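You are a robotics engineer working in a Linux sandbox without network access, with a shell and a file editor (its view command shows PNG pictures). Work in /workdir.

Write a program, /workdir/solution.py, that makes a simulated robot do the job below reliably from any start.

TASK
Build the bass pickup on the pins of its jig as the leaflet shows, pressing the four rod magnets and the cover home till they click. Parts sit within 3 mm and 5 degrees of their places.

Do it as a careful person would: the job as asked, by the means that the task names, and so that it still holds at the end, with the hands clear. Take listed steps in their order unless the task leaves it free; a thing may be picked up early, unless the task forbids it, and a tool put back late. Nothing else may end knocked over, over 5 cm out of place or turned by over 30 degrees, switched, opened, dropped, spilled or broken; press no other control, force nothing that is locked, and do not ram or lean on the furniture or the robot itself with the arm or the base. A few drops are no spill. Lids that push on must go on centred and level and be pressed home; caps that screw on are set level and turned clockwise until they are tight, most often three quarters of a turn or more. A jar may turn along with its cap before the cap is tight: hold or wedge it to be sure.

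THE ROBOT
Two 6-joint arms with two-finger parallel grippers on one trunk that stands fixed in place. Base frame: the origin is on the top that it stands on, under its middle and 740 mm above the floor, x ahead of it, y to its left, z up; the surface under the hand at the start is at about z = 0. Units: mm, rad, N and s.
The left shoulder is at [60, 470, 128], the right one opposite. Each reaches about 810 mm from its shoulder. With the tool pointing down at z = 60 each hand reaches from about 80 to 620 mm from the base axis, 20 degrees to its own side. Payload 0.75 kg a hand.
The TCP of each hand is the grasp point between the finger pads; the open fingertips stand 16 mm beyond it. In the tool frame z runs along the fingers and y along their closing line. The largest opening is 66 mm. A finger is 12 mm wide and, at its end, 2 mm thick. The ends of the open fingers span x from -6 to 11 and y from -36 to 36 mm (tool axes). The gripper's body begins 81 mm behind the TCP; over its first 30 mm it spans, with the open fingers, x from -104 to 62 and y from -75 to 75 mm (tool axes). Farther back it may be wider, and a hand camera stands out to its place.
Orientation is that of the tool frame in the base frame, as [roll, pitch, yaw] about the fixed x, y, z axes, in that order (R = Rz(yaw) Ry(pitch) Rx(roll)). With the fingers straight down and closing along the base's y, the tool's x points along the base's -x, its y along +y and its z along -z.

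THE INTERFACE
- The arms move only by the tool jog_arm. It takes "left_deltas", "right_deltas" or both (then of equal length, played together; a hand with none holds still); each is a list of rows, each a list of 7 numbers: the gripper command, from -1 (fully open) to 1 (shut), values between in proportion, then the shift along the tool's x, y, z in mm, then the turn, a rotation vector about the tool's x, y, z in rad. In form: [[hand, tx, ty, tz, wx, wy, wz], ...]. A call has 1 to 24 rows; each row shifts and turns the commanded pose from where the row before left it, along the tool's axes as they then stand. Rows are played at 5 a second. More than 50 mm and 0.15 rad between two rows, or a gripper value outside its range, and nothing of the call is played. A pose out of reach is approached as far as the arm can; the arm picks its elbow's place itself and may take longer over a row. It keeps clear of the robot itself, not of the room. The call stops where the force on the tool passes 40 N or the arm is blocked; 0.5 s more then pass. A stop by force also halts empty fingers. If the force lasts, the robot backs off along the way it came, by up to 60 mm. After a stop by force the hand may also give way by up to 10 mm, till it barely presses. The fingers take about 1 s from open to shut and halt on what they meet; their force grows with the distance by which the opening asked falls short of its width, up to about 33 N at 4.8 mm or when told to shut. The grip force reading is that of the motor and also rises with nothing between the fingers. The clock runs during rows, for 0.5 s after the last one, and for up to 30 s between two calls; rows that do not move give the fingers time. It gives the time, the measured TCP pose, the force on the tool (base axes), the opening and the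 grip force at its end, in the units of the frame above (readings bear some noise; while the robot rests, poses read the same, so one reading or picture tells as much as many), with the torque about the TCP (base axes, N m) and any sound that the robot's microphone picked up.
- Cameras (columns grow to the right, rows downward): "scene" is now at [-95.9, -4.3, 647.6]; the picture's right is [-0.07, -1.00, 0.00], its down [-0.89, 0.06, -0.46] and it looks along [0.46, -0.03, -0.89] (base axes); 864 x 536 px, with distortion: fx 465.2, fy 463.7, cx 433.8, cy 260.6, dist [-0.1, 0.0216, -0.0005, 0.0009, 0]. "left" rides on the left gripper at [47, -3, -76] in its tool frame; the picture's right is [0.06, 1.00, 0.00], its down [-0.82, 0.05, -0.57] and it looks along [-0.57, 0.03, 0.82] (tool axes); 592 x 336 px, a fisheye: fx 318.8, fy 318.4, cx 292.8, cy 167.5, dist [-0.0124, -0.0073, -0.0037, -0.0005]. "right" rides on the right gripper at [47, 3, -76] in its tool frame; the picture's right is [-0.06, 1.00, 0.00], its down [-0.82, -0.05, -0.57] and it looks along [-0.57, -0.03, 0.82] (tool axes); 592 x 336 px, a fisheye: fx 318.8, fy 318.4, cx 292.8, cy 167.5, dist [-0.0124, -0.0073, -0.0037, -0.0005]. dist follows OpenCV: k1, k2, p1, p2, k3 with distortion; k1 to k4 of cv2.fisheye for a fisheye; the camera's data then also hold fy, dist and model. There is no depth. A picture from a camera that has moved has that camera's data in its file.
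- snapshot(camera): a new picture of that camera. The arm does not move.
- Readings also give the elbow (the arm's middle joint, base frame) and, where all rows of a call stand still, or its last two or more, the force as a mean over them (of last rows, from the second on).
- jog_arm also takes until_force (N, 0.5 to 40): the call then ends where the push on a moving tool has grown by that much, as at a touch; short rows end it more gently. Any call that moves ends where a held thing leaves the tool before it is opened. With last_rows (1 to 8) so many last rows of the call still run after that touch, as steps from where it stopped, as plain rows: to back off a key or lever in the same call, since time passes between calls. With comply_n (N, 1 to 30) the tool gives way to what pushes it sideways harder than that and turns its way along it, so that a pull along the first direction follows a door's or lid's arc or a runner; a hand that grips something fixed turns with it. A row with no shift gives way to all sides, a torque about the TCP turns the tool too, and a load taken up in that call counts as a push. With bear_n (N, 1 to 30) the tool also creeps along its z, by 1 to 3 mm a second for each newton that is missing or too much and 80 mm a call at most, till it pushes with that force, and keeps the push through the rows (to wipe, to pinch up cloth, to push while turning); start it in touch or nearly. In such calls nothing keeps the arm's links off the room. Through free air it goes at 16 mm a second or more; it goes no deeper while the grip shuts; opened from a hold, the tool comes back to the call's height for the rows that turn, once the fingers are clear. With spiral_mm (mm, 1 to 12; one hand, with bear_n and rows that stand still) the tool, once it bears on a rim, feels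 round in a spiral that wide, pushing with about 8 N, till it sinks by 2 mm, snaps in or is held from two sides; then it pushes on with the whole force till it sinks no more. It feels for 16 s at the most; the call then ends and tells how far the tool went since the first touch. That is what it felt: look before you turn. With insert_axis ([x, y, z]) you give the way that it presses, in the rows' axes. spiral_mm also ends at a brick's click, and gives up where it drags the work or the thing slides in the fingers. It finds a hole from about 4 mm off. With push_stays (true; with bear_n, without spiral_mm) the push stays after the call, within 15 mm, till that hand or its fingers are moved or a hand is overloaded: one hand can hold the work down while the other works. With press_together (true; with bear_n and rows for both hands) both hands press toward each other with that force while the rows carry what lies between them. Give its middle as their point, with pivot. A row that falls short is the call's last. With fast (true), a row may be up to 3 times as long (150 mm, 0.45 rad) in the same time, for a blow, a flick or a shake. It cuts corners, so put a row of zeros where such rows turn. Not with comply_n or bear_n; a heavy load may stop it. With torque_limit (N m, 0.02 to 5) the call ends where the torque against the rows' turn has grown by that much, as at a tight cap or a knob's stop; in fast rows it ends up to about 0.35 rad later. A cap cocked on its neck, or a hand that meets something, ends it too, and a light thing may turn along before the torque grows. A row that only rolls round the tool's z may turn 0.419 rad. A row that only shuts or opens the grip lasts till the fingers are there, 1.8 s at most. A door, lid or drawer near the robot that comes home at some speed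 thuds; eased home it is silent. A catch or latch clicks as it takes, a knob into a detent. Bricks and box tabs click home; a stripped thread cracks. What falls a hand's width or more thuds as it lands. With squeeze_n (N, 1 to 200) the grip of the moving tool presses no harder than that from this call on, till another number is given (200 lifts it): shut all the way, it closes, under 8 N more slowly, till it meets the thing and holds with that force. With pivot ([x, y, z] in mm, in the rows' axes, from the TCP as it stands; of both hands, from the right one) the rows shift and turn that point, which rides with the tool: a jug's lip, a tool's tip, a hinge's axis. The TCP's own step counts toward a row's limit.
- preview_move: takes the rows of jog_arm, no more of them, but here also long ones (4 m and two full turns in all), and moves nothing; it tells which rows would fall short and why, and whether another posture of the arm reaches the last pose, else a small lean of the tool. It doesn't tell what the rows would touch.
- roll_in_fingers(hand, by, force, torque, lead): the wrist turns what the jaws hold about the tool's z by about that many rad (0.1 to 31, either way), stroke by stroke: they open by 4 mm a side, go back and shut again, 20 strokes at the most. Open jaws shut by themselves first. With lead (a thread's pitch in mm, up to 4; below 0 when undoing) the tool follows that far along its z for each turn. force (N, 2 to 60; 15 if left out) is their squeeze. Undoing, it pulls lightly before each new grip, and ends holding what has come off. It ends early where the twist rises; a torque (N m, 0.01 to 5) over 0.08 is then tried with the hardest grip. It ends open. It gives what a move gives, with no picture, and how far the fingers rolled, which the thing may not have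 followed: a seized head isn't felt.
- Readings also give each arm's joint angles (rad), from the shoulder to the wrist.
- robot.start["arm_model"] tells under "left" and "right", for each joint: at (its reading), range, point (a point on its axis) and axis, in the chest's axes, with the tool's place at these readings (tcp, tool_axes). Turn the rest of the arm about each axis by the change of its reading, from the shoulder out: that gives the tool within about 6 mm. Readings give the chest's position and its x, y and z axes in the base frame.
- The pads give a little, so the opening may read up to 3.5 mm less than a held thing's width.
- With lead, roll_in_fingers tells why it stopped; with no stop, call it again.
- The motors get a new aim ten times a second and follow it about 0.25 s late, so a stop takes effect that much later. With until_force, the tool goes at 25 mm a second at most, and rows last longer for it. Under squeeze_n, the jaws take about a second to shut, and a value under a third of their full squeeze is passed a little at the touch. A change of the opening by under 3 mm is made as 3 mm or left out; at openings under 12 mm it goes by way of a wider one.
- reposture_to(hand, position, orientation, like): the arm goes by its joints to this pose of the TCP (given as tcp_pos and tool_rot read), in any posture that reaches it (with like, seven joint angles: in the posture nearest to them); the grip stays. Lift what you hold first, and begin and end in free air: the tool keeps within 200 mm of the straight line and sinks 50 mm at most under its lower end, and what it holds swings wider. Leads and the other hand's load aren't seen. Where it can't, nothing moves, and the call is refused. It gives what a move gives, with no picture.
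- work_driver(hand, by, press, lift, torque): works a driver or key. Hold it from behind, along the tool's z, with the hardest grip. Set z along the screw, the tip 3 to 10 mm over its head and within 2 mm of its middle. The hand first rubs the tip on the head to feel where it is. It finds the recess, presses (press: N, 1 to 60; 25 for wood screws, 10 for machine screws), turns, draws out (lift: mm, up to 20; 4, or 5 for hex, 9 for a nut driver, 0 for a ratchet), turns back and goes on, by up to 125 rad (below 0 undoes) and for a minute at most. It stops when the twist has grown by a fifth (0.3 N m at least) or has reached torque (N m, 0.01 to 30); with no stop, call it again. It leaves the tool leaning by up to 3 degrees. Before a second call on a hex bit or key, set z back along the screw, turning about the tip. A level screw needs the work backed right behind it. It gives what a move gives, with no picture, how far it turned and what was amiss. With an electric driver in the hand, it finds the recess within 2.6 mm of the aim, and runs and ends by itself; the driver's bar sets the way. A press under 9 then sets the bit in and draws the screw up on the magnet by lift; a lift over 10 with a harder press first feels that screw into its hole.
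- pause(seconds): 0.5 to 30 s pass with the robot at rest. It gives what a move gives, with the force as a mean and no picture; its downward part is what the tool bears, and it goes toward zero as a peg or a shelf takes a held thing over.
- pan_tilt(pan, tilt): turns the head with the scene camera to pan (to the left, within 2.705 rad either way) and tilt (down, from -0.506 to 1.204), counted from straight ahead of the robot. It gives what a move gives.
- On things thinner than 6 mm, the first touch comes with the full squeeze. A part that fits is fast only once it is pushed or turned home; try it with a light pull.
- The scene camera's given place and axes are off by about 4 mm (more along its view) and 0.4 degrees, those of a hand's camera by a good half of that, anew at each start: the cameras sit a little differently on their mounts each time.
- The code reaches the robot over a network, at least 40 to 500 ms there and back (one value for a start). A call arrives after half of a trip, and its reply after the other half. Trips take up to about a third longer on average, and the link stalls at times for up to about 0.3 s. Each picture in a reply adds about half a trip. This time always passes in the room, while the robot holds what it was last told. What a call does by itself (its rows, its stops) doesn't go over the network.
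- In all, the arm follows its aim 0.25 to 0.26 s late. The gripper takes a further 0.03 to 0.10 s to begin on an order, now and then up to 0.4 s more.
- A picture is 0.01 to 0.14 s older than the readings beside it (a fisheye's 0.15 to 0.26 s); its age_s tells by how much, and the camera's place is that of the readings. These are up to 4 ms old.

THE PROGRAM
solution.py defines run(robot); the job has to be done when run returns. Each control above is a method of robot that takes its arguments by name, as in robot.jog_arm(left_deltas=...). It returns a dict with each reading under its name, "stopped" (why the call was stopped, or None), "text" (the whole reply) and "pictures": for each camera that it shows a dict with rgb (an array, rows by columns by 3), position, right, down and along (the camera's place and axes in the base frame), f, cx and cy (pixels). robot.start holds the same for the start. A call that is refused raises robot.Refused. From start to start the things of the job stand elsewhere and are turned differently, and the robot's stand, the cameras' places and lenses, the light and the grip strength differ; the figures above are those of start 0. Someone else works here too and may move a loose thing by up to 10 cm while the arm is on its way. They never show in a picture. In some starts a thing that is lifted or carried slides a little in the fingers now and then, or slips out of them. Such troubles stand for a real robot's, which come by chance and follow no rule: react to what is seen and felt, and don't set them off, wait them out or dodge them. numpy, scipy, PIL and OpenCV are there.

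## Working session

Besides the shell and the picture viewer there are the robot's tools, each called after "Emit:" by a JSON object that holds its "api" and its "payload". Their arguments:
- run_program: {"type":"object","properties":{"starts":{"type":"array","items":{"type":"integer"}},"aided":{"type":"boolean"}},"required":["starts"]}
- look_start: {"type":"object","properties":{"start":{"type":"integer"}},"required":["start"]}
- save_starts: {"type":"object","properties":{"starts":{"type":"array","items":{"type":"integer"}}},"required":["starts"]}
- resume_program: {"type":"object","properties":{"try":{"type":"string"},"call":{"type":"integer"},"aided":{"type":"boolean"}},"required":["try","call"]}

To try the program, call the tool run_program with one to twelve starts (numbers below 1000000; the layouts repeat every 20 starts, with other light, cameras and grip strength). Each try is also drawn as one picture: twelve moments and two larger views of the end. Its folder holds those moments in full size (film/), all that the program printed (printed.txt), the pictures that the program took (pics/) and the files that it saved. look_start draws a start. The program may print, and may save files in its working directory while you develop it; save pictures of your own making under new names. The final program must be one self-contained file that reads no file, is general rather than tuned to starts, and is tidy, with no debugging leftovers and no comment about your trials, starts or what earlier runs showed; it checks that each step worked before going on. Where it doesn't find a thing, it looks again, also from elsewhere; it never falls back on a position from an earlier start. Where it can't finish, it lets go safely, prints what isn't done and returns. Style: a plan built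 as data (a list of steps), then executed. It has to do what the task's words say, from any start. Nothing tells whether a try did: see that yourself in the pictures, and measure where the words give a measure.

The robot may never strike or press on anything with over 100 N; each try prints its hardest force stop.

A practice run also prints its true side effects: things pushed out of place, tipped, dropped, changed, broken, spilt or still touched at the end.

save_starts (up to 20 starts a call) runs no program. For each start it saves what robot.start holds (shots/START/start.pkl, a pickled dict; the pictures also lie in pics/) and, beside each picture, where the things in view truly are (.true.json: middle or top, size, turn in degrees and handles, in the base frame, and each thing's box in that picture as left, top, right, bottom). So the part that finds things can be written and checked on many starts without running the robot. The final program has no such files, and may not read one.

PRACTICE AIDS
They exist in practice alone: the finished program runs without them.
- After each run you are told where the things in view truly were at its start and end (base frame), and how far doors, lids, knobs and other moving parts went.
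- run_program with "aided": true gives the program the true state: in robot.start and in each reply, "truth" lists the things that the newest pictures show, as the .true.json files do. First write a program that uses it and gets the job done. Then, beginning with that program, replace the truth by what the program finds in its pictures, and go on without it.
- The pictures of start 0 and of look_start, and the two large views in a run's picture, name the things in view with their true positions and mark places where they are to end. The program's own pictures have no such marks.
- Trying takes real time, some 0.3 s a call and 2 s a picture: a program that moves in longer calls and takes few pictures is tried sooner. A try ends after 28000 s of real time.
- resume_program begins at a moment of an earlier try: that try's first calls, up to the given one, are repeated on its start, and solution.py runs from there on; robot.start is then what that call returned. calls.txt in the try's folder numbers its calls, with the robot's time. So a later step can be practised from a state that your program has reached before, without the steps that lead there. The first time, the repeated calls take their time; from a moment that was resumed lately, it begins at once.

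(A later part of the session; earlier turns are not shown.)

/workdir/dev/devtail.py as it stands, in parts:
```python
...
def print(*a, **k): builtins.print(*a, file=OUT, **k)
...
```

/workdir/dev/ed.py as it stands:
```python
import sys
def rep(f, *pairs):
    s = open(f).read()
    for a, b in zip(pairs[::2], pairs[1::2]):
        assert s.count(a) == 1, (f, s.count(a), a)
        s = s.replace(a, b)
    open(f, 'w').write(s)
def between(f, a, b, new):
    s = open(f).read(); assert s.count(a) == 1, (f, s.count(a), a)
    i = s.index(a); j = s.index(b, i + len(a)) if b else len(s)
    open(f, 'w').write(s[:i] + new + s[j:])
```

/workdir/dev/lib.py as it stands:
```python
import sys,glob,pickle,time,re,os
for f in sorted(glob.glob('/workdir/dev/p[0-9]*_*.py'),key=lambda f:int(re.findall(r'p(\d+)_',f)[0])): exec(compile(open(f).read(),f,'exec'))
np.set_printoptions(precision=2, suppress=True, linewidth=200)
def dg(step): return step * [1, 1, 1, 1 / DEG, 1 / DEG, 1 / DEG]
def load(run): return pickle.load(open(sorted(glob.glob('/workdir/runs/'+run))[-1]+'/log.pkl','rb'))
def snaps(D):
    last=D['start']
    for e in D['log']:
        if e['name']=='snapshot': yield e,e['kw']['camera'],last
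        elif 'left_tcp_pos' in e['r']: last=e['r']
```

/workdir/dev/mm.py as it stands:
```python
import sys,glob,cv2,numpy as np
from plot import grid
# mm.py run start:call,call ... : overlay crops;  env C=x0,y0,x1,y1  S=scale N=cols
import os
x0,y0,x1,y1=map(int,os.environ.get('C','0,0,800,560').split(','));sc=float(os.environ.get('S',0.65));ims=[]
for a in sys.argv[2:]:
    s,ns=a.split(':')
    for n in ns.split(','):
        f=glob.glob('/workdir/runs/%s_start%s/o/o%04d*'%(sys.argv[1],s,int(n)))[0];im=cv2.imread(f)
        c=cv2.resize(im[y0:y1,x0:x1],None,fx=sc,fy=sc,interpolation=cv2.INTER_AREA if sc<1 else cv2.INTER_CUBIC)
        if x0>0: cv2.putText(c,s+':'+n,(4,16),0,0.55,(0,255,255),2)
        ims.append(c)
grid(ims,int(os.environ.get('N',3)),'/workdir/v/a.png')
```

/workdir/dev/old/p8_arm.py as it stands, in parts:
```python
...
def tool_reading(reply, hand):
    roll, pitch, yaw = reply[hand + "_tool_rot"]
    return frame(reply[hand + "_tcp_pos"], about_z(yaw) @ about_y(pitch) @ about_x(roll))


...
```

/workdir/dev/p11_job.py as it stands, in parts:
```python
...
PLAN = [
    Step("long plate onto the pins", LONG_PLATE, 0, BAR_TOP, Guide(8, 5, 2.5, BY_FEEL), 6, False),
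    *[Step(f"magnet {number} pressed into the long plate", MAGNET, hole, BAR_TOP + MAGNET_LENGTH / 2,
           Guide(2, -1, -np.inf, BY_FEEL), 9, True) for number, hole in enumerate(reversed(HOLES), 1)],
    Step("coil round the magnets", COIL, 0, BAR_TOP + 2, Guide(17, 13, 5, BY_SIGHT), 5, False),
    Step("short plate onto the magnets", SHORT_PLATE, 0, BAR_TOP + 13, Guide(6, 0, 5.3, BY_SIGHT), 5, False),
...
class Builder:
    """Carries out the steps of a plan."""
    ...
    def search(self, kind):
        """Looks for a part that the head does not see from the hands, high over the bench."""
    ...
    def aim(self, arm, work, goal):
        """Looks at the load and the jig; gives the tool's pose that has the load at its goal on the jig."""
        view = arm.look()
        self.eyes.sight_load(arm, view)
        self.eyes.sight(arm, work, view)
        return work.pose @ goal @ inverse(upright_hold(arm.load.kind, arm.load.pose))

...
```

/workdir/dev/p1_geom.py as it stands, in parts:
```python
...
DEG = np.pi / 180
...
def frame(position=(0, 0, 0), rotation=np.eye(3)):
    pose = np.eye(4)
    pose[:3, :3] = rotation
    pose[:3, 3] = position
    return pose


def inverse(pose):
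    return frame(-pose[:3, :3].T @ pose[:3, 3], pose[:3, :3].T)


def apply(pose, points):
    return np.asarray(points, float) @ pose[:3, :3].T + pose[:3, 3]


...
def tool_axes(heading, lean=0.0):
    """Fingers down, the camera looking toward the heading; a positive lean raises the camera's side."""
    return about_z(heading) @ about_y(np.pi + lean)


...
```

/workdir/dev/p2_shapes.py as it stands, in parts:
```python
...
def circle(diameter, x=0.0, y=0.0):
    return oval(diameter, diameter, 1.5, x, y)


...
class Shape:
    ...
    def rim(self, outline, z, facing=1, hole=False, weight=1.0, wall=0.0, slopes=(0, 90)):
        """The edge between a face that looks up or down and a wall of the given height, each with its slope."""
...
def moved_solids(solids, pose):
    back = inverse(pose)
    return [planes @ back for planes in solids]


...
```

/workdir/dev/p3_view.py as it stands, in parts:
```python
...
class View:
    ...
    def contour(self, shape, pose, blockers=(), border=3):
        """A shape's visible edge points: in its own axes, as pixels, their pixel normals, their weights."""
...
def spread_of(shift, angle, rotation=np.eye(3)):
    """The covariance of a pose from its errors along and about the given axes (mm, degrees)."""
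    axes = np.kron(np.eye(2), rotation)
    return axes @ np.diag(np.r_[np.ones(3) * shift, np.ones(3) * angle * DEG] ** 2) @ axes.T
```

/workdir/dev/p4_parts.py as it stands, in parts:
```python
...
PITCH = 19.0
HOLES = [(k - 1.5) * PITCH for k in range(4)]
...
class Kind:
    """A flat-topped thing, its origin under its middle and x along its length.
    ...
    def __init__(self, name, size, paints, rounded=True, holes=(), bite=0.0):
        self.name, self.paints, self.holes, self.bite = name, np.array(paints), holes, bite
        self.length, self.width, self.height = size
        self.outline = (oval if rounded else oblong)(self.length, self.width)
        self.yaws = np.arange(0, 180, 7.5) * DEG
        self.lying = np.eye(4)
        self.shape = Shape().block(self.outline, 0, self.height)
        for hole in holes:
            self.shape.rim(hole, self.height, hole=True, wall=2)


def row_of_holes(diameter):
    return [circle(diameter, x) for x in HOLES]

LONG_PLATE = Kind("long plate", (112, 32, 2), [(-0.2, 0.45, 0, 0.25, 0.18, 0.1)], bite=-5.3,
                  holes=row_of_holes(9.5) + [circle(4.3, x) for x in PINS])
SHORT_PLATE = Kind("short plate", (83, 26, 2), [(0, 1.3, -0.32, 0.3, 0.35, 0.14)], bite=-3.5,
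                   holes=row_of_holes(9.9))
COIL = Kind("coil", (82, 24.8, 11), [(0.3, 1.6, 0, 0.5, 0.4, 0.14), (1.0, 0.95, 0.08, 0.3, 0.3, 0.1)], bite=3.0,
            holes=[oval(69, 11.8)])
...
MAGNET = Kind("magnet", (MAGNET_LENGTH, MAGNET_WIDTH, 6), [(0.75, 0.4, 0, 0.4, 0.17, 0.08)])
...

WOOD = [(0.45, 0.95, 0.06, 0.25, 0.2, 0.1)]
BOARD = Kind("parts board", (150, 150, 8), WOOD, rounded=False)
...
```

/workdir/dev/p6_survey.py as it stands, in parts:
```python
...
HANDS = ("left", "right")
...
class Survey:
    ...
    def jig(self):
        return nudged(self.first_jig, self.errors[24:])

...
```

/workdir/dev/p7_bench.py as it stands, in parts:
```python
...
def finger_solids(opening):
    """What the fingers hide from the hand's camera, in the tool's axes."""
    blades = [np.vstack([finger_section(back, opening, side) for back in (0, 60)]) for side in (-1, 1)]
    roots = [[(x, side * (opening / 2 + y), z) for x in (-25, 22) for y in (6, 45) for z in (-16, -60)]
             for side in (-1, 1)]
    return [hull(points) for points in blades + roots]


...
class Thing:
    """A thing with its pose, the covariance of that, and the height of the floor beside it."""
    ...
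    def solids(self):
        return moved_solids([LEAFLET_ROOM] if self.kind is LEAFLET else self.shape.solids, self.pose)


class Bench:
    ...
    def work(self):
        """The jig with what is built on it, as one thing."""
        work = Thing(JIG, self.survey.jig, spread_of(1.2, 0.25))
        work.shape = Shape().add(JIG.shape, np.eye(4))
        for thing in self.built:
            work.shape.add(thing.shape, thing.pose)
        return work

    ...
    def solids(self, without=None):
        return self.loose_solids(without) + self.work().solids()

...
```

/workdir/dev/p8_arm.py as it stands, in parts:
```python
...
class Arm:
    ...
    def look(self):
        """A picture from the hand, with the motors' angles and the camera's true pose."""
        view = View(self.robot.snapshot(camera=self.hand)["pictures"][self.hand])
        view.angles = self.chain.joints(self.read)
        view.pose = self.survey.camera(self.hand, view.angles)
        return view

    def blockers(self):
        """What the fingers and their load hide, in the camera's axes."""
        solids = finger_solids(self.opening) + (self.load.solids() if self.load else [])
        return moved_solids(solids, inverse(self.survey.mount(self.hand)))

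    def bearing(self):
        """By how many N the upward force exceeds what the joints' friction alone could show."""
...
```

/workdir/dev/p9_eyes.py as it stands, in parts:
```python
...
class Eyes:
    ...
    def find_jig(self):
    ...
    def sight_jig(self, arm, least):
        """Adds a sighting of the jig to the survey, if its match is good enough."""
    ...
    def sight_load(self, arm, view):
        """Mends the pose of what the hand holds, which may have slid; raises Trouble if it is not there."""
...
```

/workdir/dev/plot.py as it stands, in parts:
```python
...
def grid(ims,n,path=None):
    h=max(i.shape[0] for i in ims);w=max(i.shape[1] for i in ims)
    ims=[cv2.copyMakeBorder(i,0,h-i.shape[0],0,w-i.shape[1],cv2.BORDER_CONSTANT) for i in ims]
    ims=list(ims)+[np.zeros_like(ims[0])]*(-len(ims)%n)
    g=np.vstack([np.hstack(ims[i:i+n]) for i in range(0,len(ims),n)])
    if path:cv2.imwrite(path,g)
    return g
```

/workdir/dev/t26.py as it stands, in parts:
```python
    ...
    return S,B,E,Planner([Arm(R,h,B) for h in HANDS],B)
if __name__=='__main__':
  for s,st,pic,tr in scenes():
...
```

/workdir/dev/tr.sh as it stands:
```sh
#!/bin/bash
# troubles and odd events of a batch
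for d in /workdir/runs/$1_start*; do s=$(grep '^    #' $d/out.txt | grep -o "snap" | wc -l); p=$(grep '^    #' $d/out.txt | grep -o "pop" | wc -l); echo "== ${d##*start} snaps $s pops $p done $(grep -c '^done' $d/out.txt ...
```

```bash
cd /workdir/dev; ./tr.sh 037; python3 ins.py 037 short 260; python3 ins.py 037 cover 220; python3 ins.py 037 coil 150; grep -h "^  c " ../runs/037_start12[02]/out.txt
```

```text
== 102 snaps 9 pops 4 done 8
magnet 3: the magnet is not where it was
 #453 {' first touch': [-3.1, 1.2, -0.9], 'heard': 'pop'}
 #475 it sank {' first touch': [-1.9, 0.0, -5.2], 'heard': 'pop, pop, pop'}
== 120 snaps 5 pops 0 done 8
magnet 3: the magnet is not where it was
== 121 snaps 5 pops 0 done 8
magnet 1: the magnet is not where it was
magnet 2: the magnet does not go into its seat
== 122 snaps 7 pops 2 done 8
 #448 it sank {' first touch': [0.3, 0.3, -6.2], 'heard': 'pop, pop'}
== 123 snaps 5 pops 0 done 8
== 124 snaps 5 pops 0 done 8
== 127 snaps 5 pops 0 done 8
== 133 snaps 5 pops 0 done 8
102 ll0 | t T 10 [-0.8 -1. 5.7 0.1 -0.1 -0.2] | t F 3 [0.4 -0.1 -1.5 0.2 -0.1 -0. ] | t T 1 [0.1 -0.1 -0.8 0.3 -0.3 0. ] | t T 7 [-0.5 -0.7 5.5 0.2 -0.1 -0.3] | t F 3 [0.1 0.1 0.1 0.2 -0.2 0. ] | t T 2 [0.3 -0.1 -0.7 0.3 -0.3 0.1] | t T 8 [-0.4 -0.4 6. 0.3 -0.4 0.1] | t T 2 [0.1 -0. -0.2 0.2 -0.2 0.1] | t T 1 [0. -0.1 -0.3 0.3 -0.4 0. ] | t T 9 [-0.4 -0.3 5.7 0.4 -0.4 -0.1] | #453  [-3.1, 1.2, -0.9], pop | t F 3 [0.3 -0.2 -0.9 -0. -0.2 0. ] | t T 2 [0.1 -0.3 0.1 0.3 -0.5 0.2] | t T 9 [-0.8 -0.8 5.7 0.1 -0.3 -0. ] | #475 it sank  [-1.9, 0.0, -5.2], pop, pop, pop | PRESS magnet 12 | #498 snap | t T 11 [0.2 0.7 -0.6 -0.3 0.3 -0. ] | p 12 | PRESS magnet 12 | #519 snap | t T 8 [0.5 0.2 -0.3 0.9 -0.6 -0.1] | p 12 | PRESS magnet 12 | #541 snap | t T 10 [0.8 0.5 -1. 0.7 -0.3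 -0.2] | p 12 | PRESS magnet 12 | #564 snap | t T 8 [0.6 0.3 -0.4 0.6 -0.4 0.2] | p 12
120 ll20 | t T 7 [-0.7 -0.2 5.2 0.2 -0.1 -0.4] | t F 3 [0.6 0.1 -1. 0.3 -0.5 -0. ] | t T 1 [0.1 0.2 -0. 0.3 -0.5 -0.1] | t T 20 [-0.6 -0.4 0.7 -0.5 0.8 0.1]
121 ll10 | t T 12 [0.2 -0.2 5.5 0.2 -0.3 0.2] | t T 2 [-0.2 0.3 1.3 0.1 -0.1 -0.1] | t T 1 [-0.1 -0.1 0.4 0.1 -0.3 -0.2] | t T 11 [-1.2 -0.3 5.5 -0.3 -0.1 -0.2] | t T 1 [0.6 0.2 0.6 0.2 -0.2 -0.1] | t T 1 [0.2 0. -0.3 0.2 -0.2 -0.1] | t T 14 [-1.2 -0.2 5.5 0.5 -0.4 0.1] | t F 3 [-0.3 -0.4 1. 0. 0. -0. ] | t F 3 [-0.7 -0.3 0.3 -0. -0.1 -0.1] | t T 9 [-0.8 -0.5 5.5 -0.6 1.5 0.2] | #702 it sank  [0.1, -0.1, -5.6]
122 ll0 | t T 7 [0.6 0.8 6.6 -0.1 0.7 0.3] | t T 2 [-0.1 0. -0.4 -0.1 0.2 0. ] | t T 1 [-0.3 0. -1. -0.3 0.4 0. ] | t T 16 [1.1 0.9 6.4 -0.3 0.3 0. ] | t F 3 [0.2 0.2 0.2 -0.1 0.2 -0. ] | t T 2 [-0.3 -0.1 -0.9 -0.3 0.4 0. ] | t T 8 [0.7 1.5 6.3 -0.1 0.3 -0. ] | t F 3 [0.4 0.6 1.3 -0.2 0.4 0. ] | t F 3 [-0.4 -0.2 -0.5 -0.4 0.6 0.1] | t T 11 [0.3 0.1 6.6 -0.4 0.5 -0.3] | #448 it sank  [0.3, 0.3, -6.2], pop, pop | PRESS magnet 12 | #468 snap | t T 9 [-0.1 -0. -1.8 -0. -0.1 0.3] | p 12 | PRESS magnet 12 | #490 snap | t T 10 [1.1 0.8 -1.6 0.2 -0.1 0.1] | p 12
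123 ll10 | t T 12 [-0.9 -0.2 2.5 0.2 0.4 -0.1]
124 ll0 | t T 9 [0.8 0.4 5.4 0.4 -0.7 -0.1] | t F 3 [-0.1 0.5 0.3 -0.1 0.2 -0. ] | t T 1 [-0.5 0.6 -0.7 -0.2 0.4 -0. ] | t T 13 [-0.1 -0.3 4.2 -0.3 -0.3 -0.2]
127 ll0 | t T 10 [0.5 0.5 5.4 0.1 -0. -0. ] | t F 3 [0.5 0.5 -0.3 -0.4 0.7 -0.1] | t T 1 [-0.1 0.5 -0.7 -0.5 1. -0.1] | t T 8 [0.5 0.5 5.3 0.2 0.3 -0.2] | PRESS short plate 5 | t T 15 [-1. 0.3 -0.7 0.5 0.8 0.2] | p 5 
133 ll20 | t T 19 [-1.4 -0.6 5. 0.3 -0.1 0.2]
102 rl-20 | t T 21 [0.6 -0.4 1.6 -0.5 -0.3 0.3] | PRESS cover 28 | t T 10 [-0.7 0.8 -2.4 -0. 0.3 0.2] | #638 snap | p 28
120 ll20 | t T 16 [-0.5 -0.5 2.1 -0.2 0.7 0.1] | PRESS cover 28 | t T 11 [-0.7 -0.9 -1.8 0.1 0.5 0.1] | #541 snap | p 28
121 ll10 | t T 25 [-0.7 -0.6 2.4 -0.8 0.4 -0. ] | PRESS cover 28 | t T 6 [0.6 0.5 -2.3 -0.5 0.6 0.3] | #818 snap | p 28
122 rl-20 | t T 6 [-0.2 -0.3 12.5 -1. -0.8 -0.5] | t F 3 [0.2 0.5 -0.8 0.1 -0. 0.3] | t F 3 [-0.1 -0.1 -1.8 -0. -0.1 0.2] | t T 15 [0.4 0. 2. 0.6 0.8 -0.4] | PRESS cover 28 | t T 6 [-0.2 0.2 -3.3 0.2 0.7 0.4] | #576 snap | p
123 rl10 | t T 0 [0.4 -0.5 20.3 0. 0.1 -0. ] | t T 26 [1.4 -0.5 0.9 0.2 0.2 -0.1] | PRESS cover 28 | t T 12 [-1.1 -0.3 -1.2 -0.3 0.7 0.3] | #520 snap | p 28
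124 ll0 | t T 15 [1.1 0.4 11.5 -0. 0.5 0.3] | t F 3 [-1.5 -0.9 -3. -0.2 0.3 -0. ] | t F 3 [0.3 0.1 -0.3 -0.1 0.1 0.1] | t T 21 [1.5 0.6 1.3 0.8 -1.2 0.4] | PRESS cover 28 | t T 12 [-0.6 0.2 -2. 0.3 0.5 -0.2] | #574 snap | p 
127 rl0 | t T 7 [-0. -0.8 12.9 0.1 0.5 0.4] | t F 3 [-0.1 -0.4 1.2 0.1 0. -0.2] | t T 1 [-0.4 0.1 -0.7 0.1 0.2 -0.2] | t T 9 [0.9 0.2 12.4 0. -0.2 -0.3] | t T 2 [-0.8 0.3 -0. -0. 0.2 -0. ] | t T 1 [0.4 -0.1 1.3 0.1 0. 0.1] |
133 rl0 | t T 21 [0.8 -0.6 1.4 0.4 0.2 0.2] | PRESS cover 28 | t T 10 [-0.2 0. -0.5 -0.5 0.5 0.2] | #544 snap | p 28
102 ll0 | t T 29 [0.8 0.9 -0.2 -0. 0.2 -0.3]
120 ll-20 | t T 22 [0.7 0.6 0.6 1.2 -1.4 0.1]
121 rl0 | t T 28 [0.5 -0. 0.3 0.4 0.9 -0.1]
122 ll0 | t T 25 [-0.2 0.1 0.5 -0.7 0.7 -0.4]
123 rl0 | t T 28 [-0.2 0.1 0.4 0.4 0.1 0.2]
124 rl0 | t T 23 [0.6 -0.3 0.2 0.4 0.3 0. ]
127 ll30 | t T 25 [-0.6 -0.3 0.3 0.1 0. -0.1]
133 rl0 | t T 31 [0.2 -0.2 -0.5 0.4 0.3 -0.1]
  c [ 0.1 -0.2  0.1 -0.2  0.1  0. ]
  c [ 0.2 -0.1  0.   0.1  0.2 -0. ]
  c [ 0.1 -0.3 -0.  -0.   0.1 -0. ]
  c [-0.  -0.2 -0.   0.   0.1 -0. ]
  c [ 0.1 -0.2 -0.   0.   0.1 -0. ]
  c [ 0.5 -0.2  0.1  0.4  0.   0.1]
  c [-0.2 -0.1  0.4 -0.2  0.6  0.1]
  c [ 0.1  0.1  1.3 -0.   0.2  0.3]
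  c [-0.2 -0.4  0.3  0.2 -1.4  0.3]
  c [ 0.7 -0.5  0.6 -0.   1.  -0.1]
  c [ 0.4 -0.2  0.1 -0.   0.2 -0. ]
  c [ 0.1  0.  -0.  -0.   0.1 -0. ]
  c [ 0.1 -0.1 -0.  -0.1  0.  -0. ]
  c [ 0.2 -0.   0.1 -0.   0.   0. ]
  c [-0.3 -0.1  0.2  0.1  0.2 -0. ]
  c [ 0.1 -0.1  0.2 -0.1  0.8  0.5]
  c [ 0.1  0.2  1.1 -0.  -1.2 -0.7]
  c [ 0.6 -0.5  0.1  0.4  1.5 -0.9]
```

```bash
cd /workdir/dev; cat > t51.py <<'E'
import sys, glob, re
for d in sorted(sum([glob.glob('/workdir/runs/%s*' % a) for a in sys.argv[1:]], [])):
    try: L = open(d + '/out.txt').read().split('\n')
    except: continue
    picks = {'left': [], 'right': []}; short = None; cal = {}
    for l in L:
        m = re.match(r'#\d+ (SEAT|STAGE) (.*?) (left|right) h\d+ l(-?\d+)', l)
        if m: cur = m.groups(); g = False; first = True
        if l.startswith('cal '): cal[l.split()[1]] = re.findall(r'-?\d+\.\d*', l[l.index('['):])[6:9]
        if l.startswith('  g '): g = True; hold = re.findall(r'-?\d+\.\d*', l)[3]
        if l.startswith('  t True'):
            v = re.findall(r'-?\d+\.\d*', l)
            if not g and cur[1] == 'magnet' and 'F[' in l: picks[cur[2]].append(v[2])
            if g and first and cur[1] == 'short plate' and 'F[' in l: short = (cur[2][0], cur[3], 'holdz', hold, 'stop', v[2]); first = False
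    print(d[-12:], short, 'L', picks['left'], cal.get('left'), 'R', picks['right'])
E
python3 t51.py 032 034 037 | tr -d "',"; grep -n "SEAT short" -A14 ../runs/037_start122/out.txt | cut -c1-150
```

```text
032_start108 (l 0 holdz 13. stop 2.9) L [-0.8] [2.1 0.3 -1.1] R [-0.4 -0.3 -0.5 -0.6 -1.3 -0.9]
032_start109 None L [] [-1.7 0.6 -2.5] R [-2. -1.3 -4. -3.6 -2.9 -3.8 -3.7 -3.3 -3.8 -2.3 -2.9 -1.8]
032_start110 (l 0 holdz 13.1 stop 4.3) L [] [-1.7 0.6 -3.9] R [-0.8 -1.1 -1. -1.7 -0.8]
032_start111 (l 0 holdz 14.3 stop 6.3) L [-0.9] [-1.4 1.6 -3.1] R [-0.9 -1.6 -0.9 -1.]
032_start112 (l 0 holdz 13.6 stop 2.5) L [-0.6] [-1.8 -1.4 -3.3] R [-1. -1.2 -0.6 -1.1 -1.2 -1.1]
032_start113 (l 20 holdz 14.3 stop 0.2) L [] [1.5 0.5 3.4] R [-0.6 -0.9 -0.2 -0.4 -1.3 -0. -1.]
032_start114 (l 0 holdz 13.8 stop 5.9) L [] [-1.3 0.7 2.4] R [-2. -1.4 -1.7 -0.9 -0. -0.7]
032_start115 (l 0 holdz 13.4 stop 2.1) L [] [-3.3 1.7 -3.2] R [-1.3 -0.9 -2.4 -1.4 -1.2]
032_start116 (l 0 holdz 13. stop 2.) L [] [-2.2 -1. 0.9] R [-1.4 -1.7 -0.9 -2.4 -0.7 -1.4 -0.8]
032_start117 None L [] [0. 1.1 -1.4] R [-1.7 -0.9 -1.3 0.5]
032_start119 None L [] [-1.6 0.7 4.6] R [-1.4]
032_start121 (l 10 holdz 14.7 stop 3.6) L [] [0.1 -0.2 4.9] R [-0.5 -0.1 -1.7 -2. -0.4]
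034_start120 (l -20 holdz 13.2 stop 6.) L [] [0.5 -0.7 -1.8] R [-0.6 -1.5 -0.9 -0. -1.2]
034_start122 (l 0 holdz 13. stop 5.9) L [-1.1] [2.1 -0.1 -2.3] R [-0.7 -0.8 -0.5]
034_start123 (l 10 holdz 13.8 stop 4.) L [] [-0.2 0.1 -1.4] R [-1.2 -1.3 -0.6 -0.3 -1.6]
034_start124 (l 0 holdz 12.6 stop 4.6) L [-0.5] [1.4 -0.4 -7.9] R [-1.3 -0.9 -0.7 -1.7 -0.5]
034_start125 (l 0 holdz 12.8 stop 4.6) L [] [0. 0.3 1.3] R [-0.9 -1.1 -0.5 0.5 -0.4]
034_start126 (l 0 holdz 13.7 stop 3.1) L [] [-0.2 1.6 2.] R [-0.3 -1.5 -0.6 -1.]
034_start127 (l 0 holdz 13. stop 4.8) L [-1.2] [2.8 0.9 -3.1] R [-0.8 -0.9 -0.9 -1.2]
034_start129 None L [] [0.8 -0.5 -3.] R [-2.5 -2.8 -3.2 -2.3 -3.1 -3.3 -1. -2.2 -1.4]
034_start133 (l 20 holdz 14.1 stop 4.) L [] [0. -0.1 1.2] R [0.3 0. -0.4 0.9 -0.6]
034_start137 (l 0 holdz 13.3 stop 2.8) L [] [0.6 0.4 4.3] R [-0.4 -0.2 -0.9 0.5]
034_start138 (l 0 holdz 13.2 stop 2.4) L [-1.3] [0.7 0.1 -0.8] R [-0.7 -0.9 -0.5 -1.]
034_start139 (l 10 holdz 13.9 stop 0.4) L [] [1.8 1.9 -5.] R [-0. -0.4 -0.3 0. -0.1 -1.2 0.1]
037_start102 (l 0 holdz 11.8 stop 5.7) L [-1.6] [0.4 0.4 0.4] R [-0.8 -1.9 -0.9]
037_start120 (l 20 holdz 12.5 stop 5.2) L [] [0.6 -0.7 -2.2] R [-0.1 0.1 -0.4 0.5 -1.4]
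037_start121 (l 10 holdz 12.6 stop 5.5) L [] [0. -0.2 4.8] R [-0.6 -1.5 -0.3 -1.4 -2.3 -0.5]
037_start122 (l 0 holdz 11.9 stop 6.6) L [-1.3] [2.2 -0.2 -2.] R [-1.1 -1.6 -1.1]
037_start123 (l 10 holdz 12.7 stop 2.5) L [] [-0. -0.2 -1.2] R [-1. -1.1 -0. 0.1 -1.3]
037_start124 (l 0 holdz 12.6 stop 5.4) L [-0.9] [1.2 -0.3 -7.9] R [-0.5 -1.7 -0.3 -2. -0.9]
037_start127 (l 0 holdz 12.1 stop 5.4) L [] [2.7 1.3 -3.3] R [-1.2 -0.5 -1.9 -2. -1.9 -1.5]
037_start133 (l 20 holdz 12.9 stop 5.) L [] [-0.1 -0.2 1.2] R [-0.2 0.4 0. 0.6 -0.6]
92:#355 SEAT short plate left h63 l0 r0.0 a0 g14 e0 cost 0.4 at [388. 311.  16.]
93-  s #357 short  m0.93 [-0.2 -0.2 -1.1 -0.3]
94-  s #357 parts  m0.98 [-0.4  0.1 -0.6  0. ]
95-  s #359 short  m0.92 [-0.2 -0.1 -0.4 -0.1]
96-  t True 4 [-0.6 -0.2  0.5 -0.8  0.4  0.7]
97-  s #364 short  m0.91 [-0.3 -0.3 -0.1 -0. ]
98-  g 24.7 [ 4.6  0.  11.9]
99-  a #372 [ 0.7  0.3 39.3  0.3 -0.2  0.2] m0.89 slid [-0.   0.   0.   0.1] jig m0.98 [ 0.  -0.1  0.1]
100-  a #375 [-0.4  0.5 13.8  0.1  0.4  0.2] m0.86 slid [-0.  -0.  -0.   0.1] jig m0.98 [-0.1  0.  -0.1]
101-  t True 7 [ 0.6  0.8  6.6 -0.1  0.7  0.3] F[ 4.4 -4.5  7.5]
102-  a #383 [ 0.4  0.7  6.6 -0.   0.2  0.2] m0.89 slid [ 0.   0.  -0.  -0.5] jig m0.96 [-0.1 -0.1 -0.1]
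103-  t True 2 [-0.1  0.  -0.4 -0.1  0.2  0. ]
104-  t True 1 [-0.3  0.  -1.  -0.3  0.4  0. ]
105-  a #387 [ 0.2  0.7 11.6 -0.3  0.5  0.2] m0.87 slid [-0.1  0.   0.  -0.1] jig m0.97 [-0.  -0.1 -0.1]
106-  a #390 [ 0.5  0.9 15.3  0.3 -0.5 -0.1] m0.86 slid [-0.  -0.   0.1 -0.2] jig m0.97 [-0.1 -0.2 -0. ]
```

```bash
cd /workdir/dev; C=150,150,650,560 S=1.25 N=2 python3 mm.py 037 122:383 102:$(grep -A12 "SEAT short" ../runs/037_start102/out.txt | grep '  a #' | sed -n 3p | sed 's/.*#\([0-9]*\).*/\1/'); python3 - <<'E'
import pickle
d=pickle.load(open('/workdir/runs/037_start122/log.pkl','rb'))
for e in d['log']:
    if e['n'] in (383,390) and e['r'].get('truth'):
        for t in e['r']['truth']: print({k:v for k,v in t.items() if k not in('box','boxes')})
        print()
E
```

```text
{'name': 'long bobbin plate', 'centre': [370.0, 80.0, 31.0], 'size': [112.0, 32.0, 2.0], 'yaw': -90.0, 'tilt': 0, 'foot_top_z': [30.0, 32.0]}
{'name': 'copper coil', 'centre': [370.0, 80.0, 38.0], 'size': [82.0, 25.0, 11.0], 'yaw': -90.0, 'tilt': 0, 'foot_top_z': [32.0, 43.0]}
{'name': 'short bobbin plate', 'centre': [371.0, 78.0, 50.0], 'size': [83.0, 26.0, 2.0], 'yaw': 90.0, 'tilt': 1, 'foot_top_z': [49.0, 52.0]}
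{'name': 'rod magnet', 'centre': [370.0, 109.0, 40.0], 'size': [10.0, 10.0, 19.0], 'yaw': -104.0, 'tilt': 0, 'foot_top_z': [30.0, 49.0]}
{'name': 'rod magnet', 'centre': [370.0, 71.0, 40.0], 'size': [10.0, 10.0, 19.0], 'yaw': -90.0, 'tilt': 0, 'foot_top_z': [30.0, 49.0]}
{'name': 'rod magnet', 'centre': [370.0, 52.0, 40.0], 'size': [10.0, 10.0, 19.0], 'yaw': -119.0, 'tilt': 180, 'foot_top_z': [30.0, 49.0]}
{'name': 'rod magnet', 'centre': [370.0, 90.0, 40.0], 'size': [10.0, 10.0, 19.0], 'yaw': -135.0, 'tilt': 0, 'foot_top_z': [30.0, 49.0]}
{'name': 'oval pickup cover', 'centre': [406.0, -77.0, 8.0], 'size': [89.0, 32.0, 15.0], 'yaw': 40.0, 'tilt': 0, 'foot_top_z': [0.0, 15.0]}
{'name': 'magnet rack', 'centre': [300.0, -140.0, 7.0], 'size': [150.0, 50.0, 13.0], 'yaw': -90.0, 'tilt': 0, 'foot_top_z': [0.0, 13.0]}
{'name': 'ribbed parts board', 'centre': [342.0, 332.0, 8.0], 'size': [150.0, 150.0, 16.0], 'yaw': -116.0, 'tilt': 0, 'foot_top_z': [0.0, 16.0]}
{'name': 'leaflet', 'centre': [644.0, 51.0, 133.0], 'size': [420.0, 193.0, 265.0], 'yaw': -86.0, 'tilt': 0, 'foot_top_z': [0.0, 265.0]}

{'name': 'long bobbin plate', 'centre': [370.0, 80.0, 31.0], 'size': [112.0, 32.0, 2.0], 'yaw': -90.0, 'tilt': 0, 'foot_top_z': [30.0, 32.0]}
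{'name': 'copper coil', 'centre': [370.0, 80.0, 38.0], 'size': [82.0, 25.0, 11.0], 'yaw': -90.0, 'tilt': 0, 'foot_top_z': [32.0, 43.0]}
{'name': 'short bobbin plate', 'centre': [371.0, 78.0, 59.0], 'size': [83.0, 26.0, 2.0], 'yaw': 90.0, 'tilt': 1, 'foot_top_z': [58.0, 60.0]}
{'name': 'rod magnet', 'centre': [370.0, 109.0, 40.0], 'size': [10.0, 10.0, 19.0], 'yaw': -104.0, 'tilt': 0, 'foot_top_z': [30.0, 49.0]}
{'name': 'rod magnet', 'centre': [370.0, 71.0, 40.0], 'size': [10.0, 10.0, 19.0], 'yaw': -90.0, 'tilt': 0, 'foot_top_z': [30.0, 49.0]}
{'name': 'rod magnet', 'centre': [370.0, 52.0, 40.0], 'size': [10.0, 10.0, 19.0], 'yaw': -119.0, 'tilt': 180, 'foot_top_z': [30.0, 49.0]}
{'name': 'rod magnet', 'centre': [370.0, 90.0, 40.0], 'size': [10.0, 10.0, 19.0], 'yaw': -135.0, 'tilt': 0, 'foot_top_z': [30.0, 49.0]}
{'name': 'oval pickup cover', 'centre': [406.0, -77.0, 8.0], 'size': [89.0, 32.0, 15.0], 'yaw': 40.0, 'tilt': 0, 'foot_top_z': [0.0, 15.0]}
{'name': 'magnet rack', 'centre': [300.0, -140.0, 7.0], 'size': [150.0, 50.0, 13.0], 'yaw': -90.0, 'tilt': 0, 'foot_top_z': [0.0, 13.0]}
{'name': 'leaflet', 'centre': [644.0, 51.0, 133.0], 'size': [420.0, 193.0, 265.0], 'yaw': -86.0, 'tilt': 0, 'foot_top_z': [0.0, 265.0]}
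{'name': 'ribbed parts board', 'centre': [342.0, 332.0, 8.0], 'size': [150.0, 150.0, 16.0], 'yaw': -116.0, 'tilt': 0, 'foot_top_z': [0.0, 16.0]}
```

View /workdir/v/a.png

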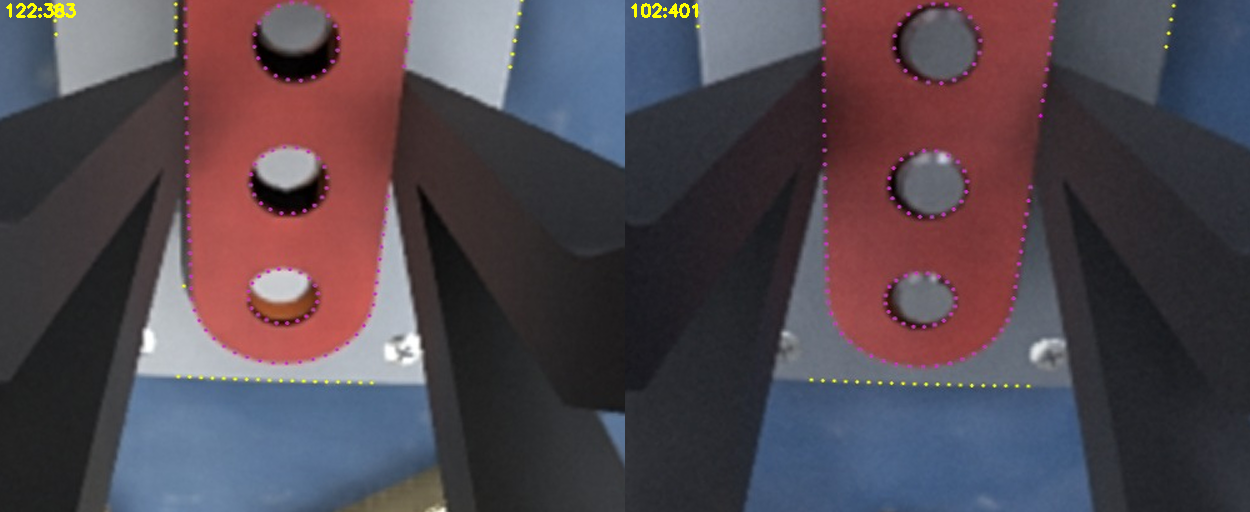

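```bash
cd /workdir/dev; cat > t52.py <<'E'
import sys, glob, re, pickle, numpy as np
np.set_printoptions(precision=1, suppress=True, linewidth=200)
kind = sys.argv[1]; name = {'short plate': 'short bobbin plate', 'cover': 'oval pickup cover', 'coil': 'copper coil'}[kind]
for d in sorted(sum([glob.glob('/workdir/runs/%s*' % a) for a in sys.argv[2:]], [])):
    try: L = open(d + '/out.txt').read().split('\n'); D = {e['n']: e for e in pickle.load(open(d + '/log.pkl', 'rb'))['log']}
    except: continue
    out = []; cur = None
    for l in L:
        m = re.match(r'#\d+ (SEAT|STAGE) (.*?) (left|right) h\d+ l(-?\d+)', l)
        if m: cur = m.groups()
        if l.startswith('  a #') and cur[1] == kind:
            n = int(l.split()[1][1:]); v = np.array(re.findall(r'-?\d+\.\d*', l)[:3], float)
            T = {t['name']: np.array(t['centre']) for t in D[n]['r'].get('truth', [])}
            if name in T and 'long bobbin plate' in T:
                tr = T[name] - T['long bobbin plate'] - [0, 0, {'short plate': 13, 'cover': 8.5, 'coil': 6.5}[kind]]
                out.append(tr - v); hand = cur[2][0] + cur[3]
                yaw = [e for k, e in D.items() if k < n and 'left_tool_rot' in e['r']][-1]['r'][cur[2] + '_tool_rot'][2]
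    if out: print(d[-12:], hand, 'yaw%4.0f' % (yaw * 57.3), len(out), 'true-est mean', np.mean(out, 0), 'first', out[0])
E
python3 t52.py "short plate" 034 037
```

```text
034_start120 l-20 yaw  90 8 true-est mean [-0.8 -1.7 -0.3] first [-0.6 -1.4 -0.9]
034_start122 l0 yaw  94 4 true-est mean [-0.2 -1.2 -0.2] first [-1.7 -3.2  0. ]
034_start123 l10 yaw -92 5 true-est mean [ 1.2 -0.8 -0.2] first [ 0.7 -1.6  0.3]
034_start124 l0 yaw  90 4 true-est mean [-1.   0.2  0.1] first [-2.3 -0.7  0.1]
034_start125 l0 yaw  90 4 true-est mean [ 0.6 -1.4 -0.5] first [ 0.9 -3.4 -0.5]
034_start126 l0 yaw -91 4 true-est mean [ 1.5 -0.5 -0.6] first [ 1.4 -0.8 -0.6]
034_start127 l0 yaw  88 4 true-est mean [ 0.6 -0.9 -0.4] first [ 2.2 -1.  -0.1]
034_start133 l20 yaw -92 5 true-est mean [ 1.   0.4 -0.4] first [ 0.1 -0.3  0.7]
034_start137 l0 yaw -96 4 true-est mean [ 0.5  0.3 -0.2] first [1.5 0.5 0.1]
034_start138 l0 yaw -91 3 true-est mean [ 0.2 -0.3 -0.2] first [-0.1 -0.1 -0.1]
034_start139 l10 yaw -85 3 true-est mean [-0.3 -0.2 -0.1] first [-0.2 -0.7 -0.2]
037_start102 l0 yaw -86 17 true-est mean [ 0.5 -0.6 -0.8] first [ 0.5 -1.1 -0.4]
037_start120 l20 yaw -90 6 true-est mean [ 0.5 -0.8 -0.1] first [-0.6  0.  -0.1]
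037_start121 l10 yaw -96 13 true-est mean [ 0.6 -0.2 -0.2] first [ 0.3 -0.8 -0.3]
037_start122 l0 yaw  95 13 true-est mean [ 0.3 -2.2 -0.6] first [-0.7 -2.3 -0.3]
037_start123 l10 yaw -92 3 true-est mean [ 1.4 -0.2  0.3] first [2.3 0.9 0.6]
037_start124 l0 yaw  90 6 true-est mean [ 0.5 -0.8 -0.1] first [ 0.3 -0.3 -0.4]
037_start127 l0 yaw  86 6 true-est mean [ 0.6 -1.3 -0.4] first [ 0.6 -1.2 -0.5]
037_start133 l20 yaw -92 3 true-est mean [1.5 0.  0.2] first [2.1 0.8 0.9]
```

```bash
cd /workdir/dev; python3 - <<'E'
s=open('t52.py').read()
s=s.replace("out.append(tr - v); hand = cur[2][0] + cur[3]\n","hand = cur[2][0] + cur[3]\n").replace("['r'][cur[2] + '_tool_rot'][2]\n","['r'][cur[2] + '_tool_rot'][2]\n                sg = -np.sign(yaw); out.append(np.array([sg * tr[1], -sg * tr[0], tr[2]]) - v)\n")
open('t52.py','w').write(s)
E
python3 t52.py "short plate" 032 034 037 | cut -c1-70; python3 t52.py "cover" 037 | cut -c1-70
```

```text
032_start108 l0 yaw -91 4 true-est mean [-0.2 -0.5 -0.1] first [-0.1 -
032_start110 l0 yaw  91 5 true-est mean [ 0.3  0.5 -0.2] first [0.3 0.
032_start111 l0 yaw -91 4 true-est mean [ 0.1  0.2 -0.6] first [-0.7  
032_start112 l0 yaw  89 4 true-est mean [ 1.  -0.3 -0.5] first [ 0.6 -
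032_start113 l20 yaw -92 3 true-est mean [ 0.9 -0.5 -0.1] first [ 1.4 
032_start114 l0 yaw  94 4 true-est mean [ 0.1  0.5 -0. ] first [ 0.3  
032_start115 l0 yaw  90 4 true-est mean [ 0.1 -0.1 -0.4] first [-0.6  
032_start116 l0 yaw  92 4 true-est mean [ 0.4 -0.  -0.5] first [ 0.5  
032_start121 l10 yaw -96 4 true-est mean [-0.7 -0.1 -0.2] first [-1.  
034_start120 l-20 yaw  90 8 true-est mean [-0.1 -0.  -0.3] first [ 0.4
034_start122 l0 yaw  94 4 true-est mean [ 0.5  0.  -0.2] first [ 1.3 -
034_start123 l10 yaw -92 5 true-est mean [-0.2 -0.6 -0.2] first [-0.3 
034_start124 l0 yaw  90 4 true-est mean [-0.   0.2  0.1] first [0.7 0.
034_start125 l0 yaw  90 4 true-est mean [ 0.5  0.1 -0.5] first [ 0.9  
034_start126 l0 yaw -91 4 true-est mean [ 0.  -0.5 -0.6] first [-0.6 -
034_start127 l0 yaw  88 4 true-est mean [ 0.1  0.6 -0.4] first [ 0.2  
034_start133 l20 yaw -92 5 true-est mean [ 0.2 -0.  -0.4] first [ 0.1 
034_start137 l0 yaw -96 4 true-est mean [ 0.2 -0.5 -0.2] first [ 0.5 -
034_start138 l0 yaw -91 3 true-est mean [-0.1  0.1 -0.2] first [-0.1 -
034_start139 l10 yaw -85 3 true-est mean [ 0.4 -0.2 -0.1] first [ 0.8 
037_start102 l0 yaw -86 17 true-est mean [-0.4 -0.1 -0.8] first [-0.5 
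037_start120 l20 yaw -90 6 true-est mean [-0.4  0.1 -0.1] first [-0.6 
037_start121 l10 yaw -96 13 true-est mean [-0.1 -0.  -0.2] first [-0.7
037_start122 l0 yaw  95 13 true-est mean [ 1.3  0.1 -0.6] first [ 1.3 
037_start123 l10 yaw -92 3 true-est mean [ 0.  -0.8  0.3] first [ 0.3 
037_start124 l0 yaw  90 6 true-est mean [ 0.3  0.  -0.1] first [ 0.3 -
037_start127 l0 yaw  86 6 true-est mean [ 0.3  0.3 -0.4] first [ 0.6  
037_start133 l20 yaw -92 3 true-est mean [ 0.1 -0.6  0.2] first [ 0.1 
037_start102 r-20 yaw -87 3 true-est mean [ 0.3 -0.2 -0.1] first [ 0.5
037_start120 l20 yaw -90 3 true-est mean [-0.2  0.  -0.3] first [-0.2 
037_start121 l10 yaw -96 3 true-est mean [-0.1 -0.3 -0.2] first [-0.6 
037_start122 r-20 yaw -88 6 true-est mean [-0.1 -0.3 -0.2] first [-0.2
037_start123 r10 yaw -85 6 true-est mean [-0.4 -0.6  0.5] first [-0.7 
037_start124 l0 yaw  90 6 true-est mean [-0.4  0.2  0.3] first [0.  0.
037_start127 r0 yaw -90 9 true-est mean [ 0.2 -0.4 -0.3] first [ 0.6 -
037_start133 r0 yaw -90 3 true-est mean [-1.  -0.4  0.5] first [-0.7 -
```

```bash
cd /workdir/dev; cat t45.py | head -40
```

```text
from lib import *
from t26 import Fake
D = load(sys.argv[1])
es = [e for e in D['log'] if e['name']=='snapshot' and e['kw']['camera']=='scene']
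R = Fake(D['start'], es[-1]['pics']['scene']); S = Survey(D['start']); B = Bench(S); E = Eyes(R, B); E.find_jig()
E.look_over({LEAFLET: 1, BOARD: 1, RACK: 1, SHORT_PLATE:1, COIL:1, COVER: 1, MAGNET:int(sys.argv[2])})
for t in B.things: print(t.kind.name, t.place, heading_of(t) / DEG, t.floor)
print([(t['name'],t['centre'],t['yaw'],t['tilt']) for t in es[-1]['r']['truth']])
P = Planner([Arm(R, h, B) for h in HANDS], B)
t = B.all(MAGNET)[0]; ob = B.obstacles(t)
print('in rack', apply(inverse(B.all(RACK)[0].pose), t.place))
for seat in (True,False): print([(round(c, 1), g.arm.hand, round(g.heading / DEG), round(g.lean / DEG),round(g.roll/DEG),g.along,g.gap) for c, g in P.grasps(t, seat)])
arm=P.arms[1]
for quarter in range(4):
    for lean in (-40, -20, 0, 20, 40):
        g = Grasp(arm, heading_of(t) + quarter * np.pi / 2, lean * DEG, 0,0, 4, quarter%2); tool = g.tool(t)
        o = []
        for p in (shifted(tool, 3 * UP), backed_off(tool, HOVER)):
            q = arm.chain.joints(p); o += [float(round(arm.chain.slack(q), 2)), round(ob.room(arm.balls(q, g.span(MAGNET)+4)),1)] if q is not None else []
        print(arm.hand, round(g.heading / DEG), lean, o)
```

```bash
cd /workdir/dev; cat > /tmp/e3.py <<'E'
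from ed import *
rep('p4_parts.py', '''            self.shape.rim(hole, self.height, hole=True, wall=2)

''', '''            self.shape.rim(hole, self.height, hole=True, wall=2)
        self.screens = self.shape.solids

''', '''COIL = Kind(''', '''SHORT_PLATE.screens = [np.r_[SHORT_PLATE.shape.solids[0], cuts] for cuts in ROUND_THE_HOLES]
COIL = Kind(''', '''LONG_PLATE = Kind(''', '''WINDOW = 4.3
ROUND_THE_HOLES = ([[(0, side, 0, WINDOW)] for side in (-1, 1)]
                   + [[(-1, 0, 0, x - PITCH + WINDOW), (1, 0, 0, WINDOW - x)] for x in HOLES + [HOLES[-1] + PITCH]])

LONG_PLATE = Kind(''')
rep('p8_arm.py', '''        solids = finger_solids(self.opening) + (self.load.solids() if self.load else [])
''', '''        solids = finger_solids(self.opening)
        if self.load:
            solids += moved_solids(self.load.kind.screens, self.load.pose)
''')
rep('p4_parts.py', '''WOOD = [''', '''MAGNET.screens = MAGNET.shape.solids

WOOD = [''')
E
PYTHONPATH=. python3 /tmp/e3.py; cat > t53.py <<'E'
from lib import *
class Fk:
    Refused = Exception
    def __init__(s, start): s.start = start
    def snapshot(s, camera): return {'pictures': s.pics}
    def pan_tilt(s, **k): pass
    def pause(s, **k): pass
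def setup(D):
    R = Fk(D['start']); b = Builder(R); S = list(snaps(D))
    R.pics = [e for e, c, l in S if c == 'scene'][0]['pics']; b.eyes.find_jig()
    def at(e, c, l):
        arm = b.arms[HANDS.index(c)]; R.pics = e['pics']; arm.reply = l; arm.read = tool_reading(l, c); return arm
    for e, c, l in S:
        if e['tag'] == 'cal' and c != 'scene': b.eyes.sight_jig(at(e, c, l), 0.7)
    return b, S, at
if __name__ == '__main__':
  screens = SHORT_PLATE.screens
  for d in sorted(sum([glob.glob('/workdir/runs/%s*' % a) for a in sys.argv[1:]], [])):
    D = load(d.split('/')[-1]); b, S, at = setup(D)
    T = open(d + '/out.txt').read(); i = T.index('SEAT short'); T = T[i:T.index('SEAT cover') if 'SEAT cover' in T else None]
    hold = np.array(re.findall(r'-?\d+\.\d*', re.search(r'  g .*', T).group())[1:], float); lean = float(re.search(r' l(-?\d+)', T).group(1))
    ns = [int(x) for x in re.findall(r'  a #(\d+)', T)][:6]
    b.bench.built = [Thing(s.kind, s.seat) for s in PLAN[:6]]
    res = []
    for scr in (SHORT_PLATE.shape.solids, screens):
        SHORT_PLATE.screens = scr; work = b.bench.work(); out = []
        for e, c, l in S:
            if e['n'] in ns:
                arm = at(e, c, l)
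                if not out: arm.load = Thing(SHORT_PLATE, frame(hold, tool_axes(0, lean * DEG).T), spread_of(1.5, [.5, 2, .5])); b.eyes.sight_load(arm, arm.look())
                b.aim(arm, work, PLAN[6].seat)
                est = (arm.pose @ arm.load.pose)[:3, 3] - apply(work.pose, [0, 0, 43])
                tr = {t['name']: np.array(t['centre']) for t in e['r']['truth']}; tr = tr['short bobbin plate'] - np.round(b.survey.jig[:3, 3], -1) * [1, 1, 0] - [0, 0, 44]
                out.append(tr - est)
        res.append(np.array(out))
    print(d[-12:], len(ns), 'old', res[0][1:].mean(0), 'new', res[1][1:].mean(0), 'change y', (res[1] - res[0])[:, 1], flush=True)
E
(python3 t53.py 037 > /tmp/a1 &  python3 t53.py 034_start12[0-7] > /tmp/a2; wait); cat /tmp/a1 /tmp/a2
```

```text
037_start102 6 old [ 0.01 -0.3  -0.5 ] new [ 0.12  0.09 -0.55] change y [-0.02  0.25  0.22  0.49  0.49  0.52]
037_start120 6 old [ 9.87 -0.51 -0.16] new [ 9.83 -0.24 -0.23] change y [0.34 0.35 0.23 0.36 0.29 0.1 ]
037_start121 6 old [-0.14 -0.09 -0.19] new [-0.07  0.41 -0.27] change y [0.45 0.52 0.42 0.39 0.57 0.57]
037_start122 6 old [ 0.02 -1.65 -0.52] new [ 0.03 -0.97 -0.44] change y [0.6  0.48 0.64 0.72 0.73 0.83]
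037_start123 3 old [ 0.71 -0.11  0.19] new [ 0.75 -0.23  0.24] change y [-0.22 -0.11 -0.12]
037_start124 6 old [10.09 -0.16  0.03] new [10.05 -0.48  0.02] change y [ 0.15  0.11 -0.22 -0.47 -0.46 -0.53]
037_start127 6 old [10.24 -0.39 -0.31] new [10.32 -0.62 -0.31] change y [-0.08 -0.02 -0.14 -0.29 -0.35 -0.38]
037_start133 3 old [-9.68  0.41 -0.18] new [-9.66 -0.14  0.05] change y [-0.56 -0.6  -0.5 ]
034_start120 6 old [ 0.06 -0.04 -0.54] new [ 0.01 -0.08 -0.45] change y [-0.12 -0.12 -0.07  0.   -0.   -0.01]
034_start122 4 old [ 0.08 -0.94 -0.21] new [ 0.11 -0.74 -0.16] change y [0.29 0.35 0.24 0.01]
034_start123 5 old [ 0.52 -0.17 -0.13] new [ 0.5   0.35 -0.28] change y [0.79 0.7  0.41 0.37 0.63]
034_start124 4 old [10.13 -0.55  0.09] new [10.14 -0.38  0.18] change y [0.15 0.21 0.19 0.12]
034_start125 4 old [-0.09 -0.77 -0.54] new [-0.08 -0.72 -0.51] change y [0.04 0.07 0.05 0.05]
034_start126 4 old [ 0.33 -0.11 -0.18] new [ 0.31  0.22 -0.24] change y [1.11 0.84 0.12 0.04]
034_start127 4 old [10.38 -0.76 -0.49] new [10.43 -0.95 -0.46] change y [-0.13 -0.3  -0.29  0.04]
```

```bash
cd /workdir/dev; cat > t54.py <<'E'
from t53 import *
from plot import grid
ims = []
for run in sys.argv[1:]:
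    d = '/workdir/runs/' + run
    D = load(run); b, S, at = setup(D)
    T = open(d + '/out.txt').read(); i = T.index('SEAT short'); T = T[i:T.index('SEAT cover') if 'SEAT cover' in T else None]
    hold = np.array(re.findall(r'-?\d+\.\d*', re.search(r'  g .*', T).group())[1:], float); lean = float(re.search(r' l(-?\d+)', T).group(1))
    ns = [int(x) for x in re.findall(r'  a #(\d+)', T)][:3]
    b.bench.built = [Thing(s.kind, s.seat) for s in PLAN[:6]]; work = b.bench.work(); first = True
    for e, c, l in S:
        if e['n'] in ns:
            arm = at(e, c, l)
            if first: arm.load = Thing(SHORT_PLATE, frame(hold, tool_axes(0, lean * DEG).T), spread_of(1.5, [.5, 2, .5])); b.eyes.sight_load(arm, arm.look()); first = False
            b.aim(arm, work, PLAN[6].seat); v = arm.look(); k = 2.2
            im = cv2.resize(v.rgb[:, 200:390, ::-1].astype(np.uint8), None, fx=k, fy=k, interpolation=cv2.INTER_CUBIC)
            for sh, p, bl, col in ((work.shape, work.pose, arm.blockers(), (0, 255, 255)), (SHORT_PLATE.shape, arm.pose @ arm.load.pose, [], (255, 255, 0))):
                for q in v.contour(sh, inverse(v.pose) @ p, bl)[1]: cv2.circle(im, tuple(int(x) for x in ((q - [200, 0] + 0.5) * k - 0.5) * 16), 14, col, -1, cv2.LINE_AA, 4)
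            ims.append(im[:620])
grid(ims, 3, '/workdir/v/a.png')
E
python3 t54.py 037_start122
```

```text
(no output)
```

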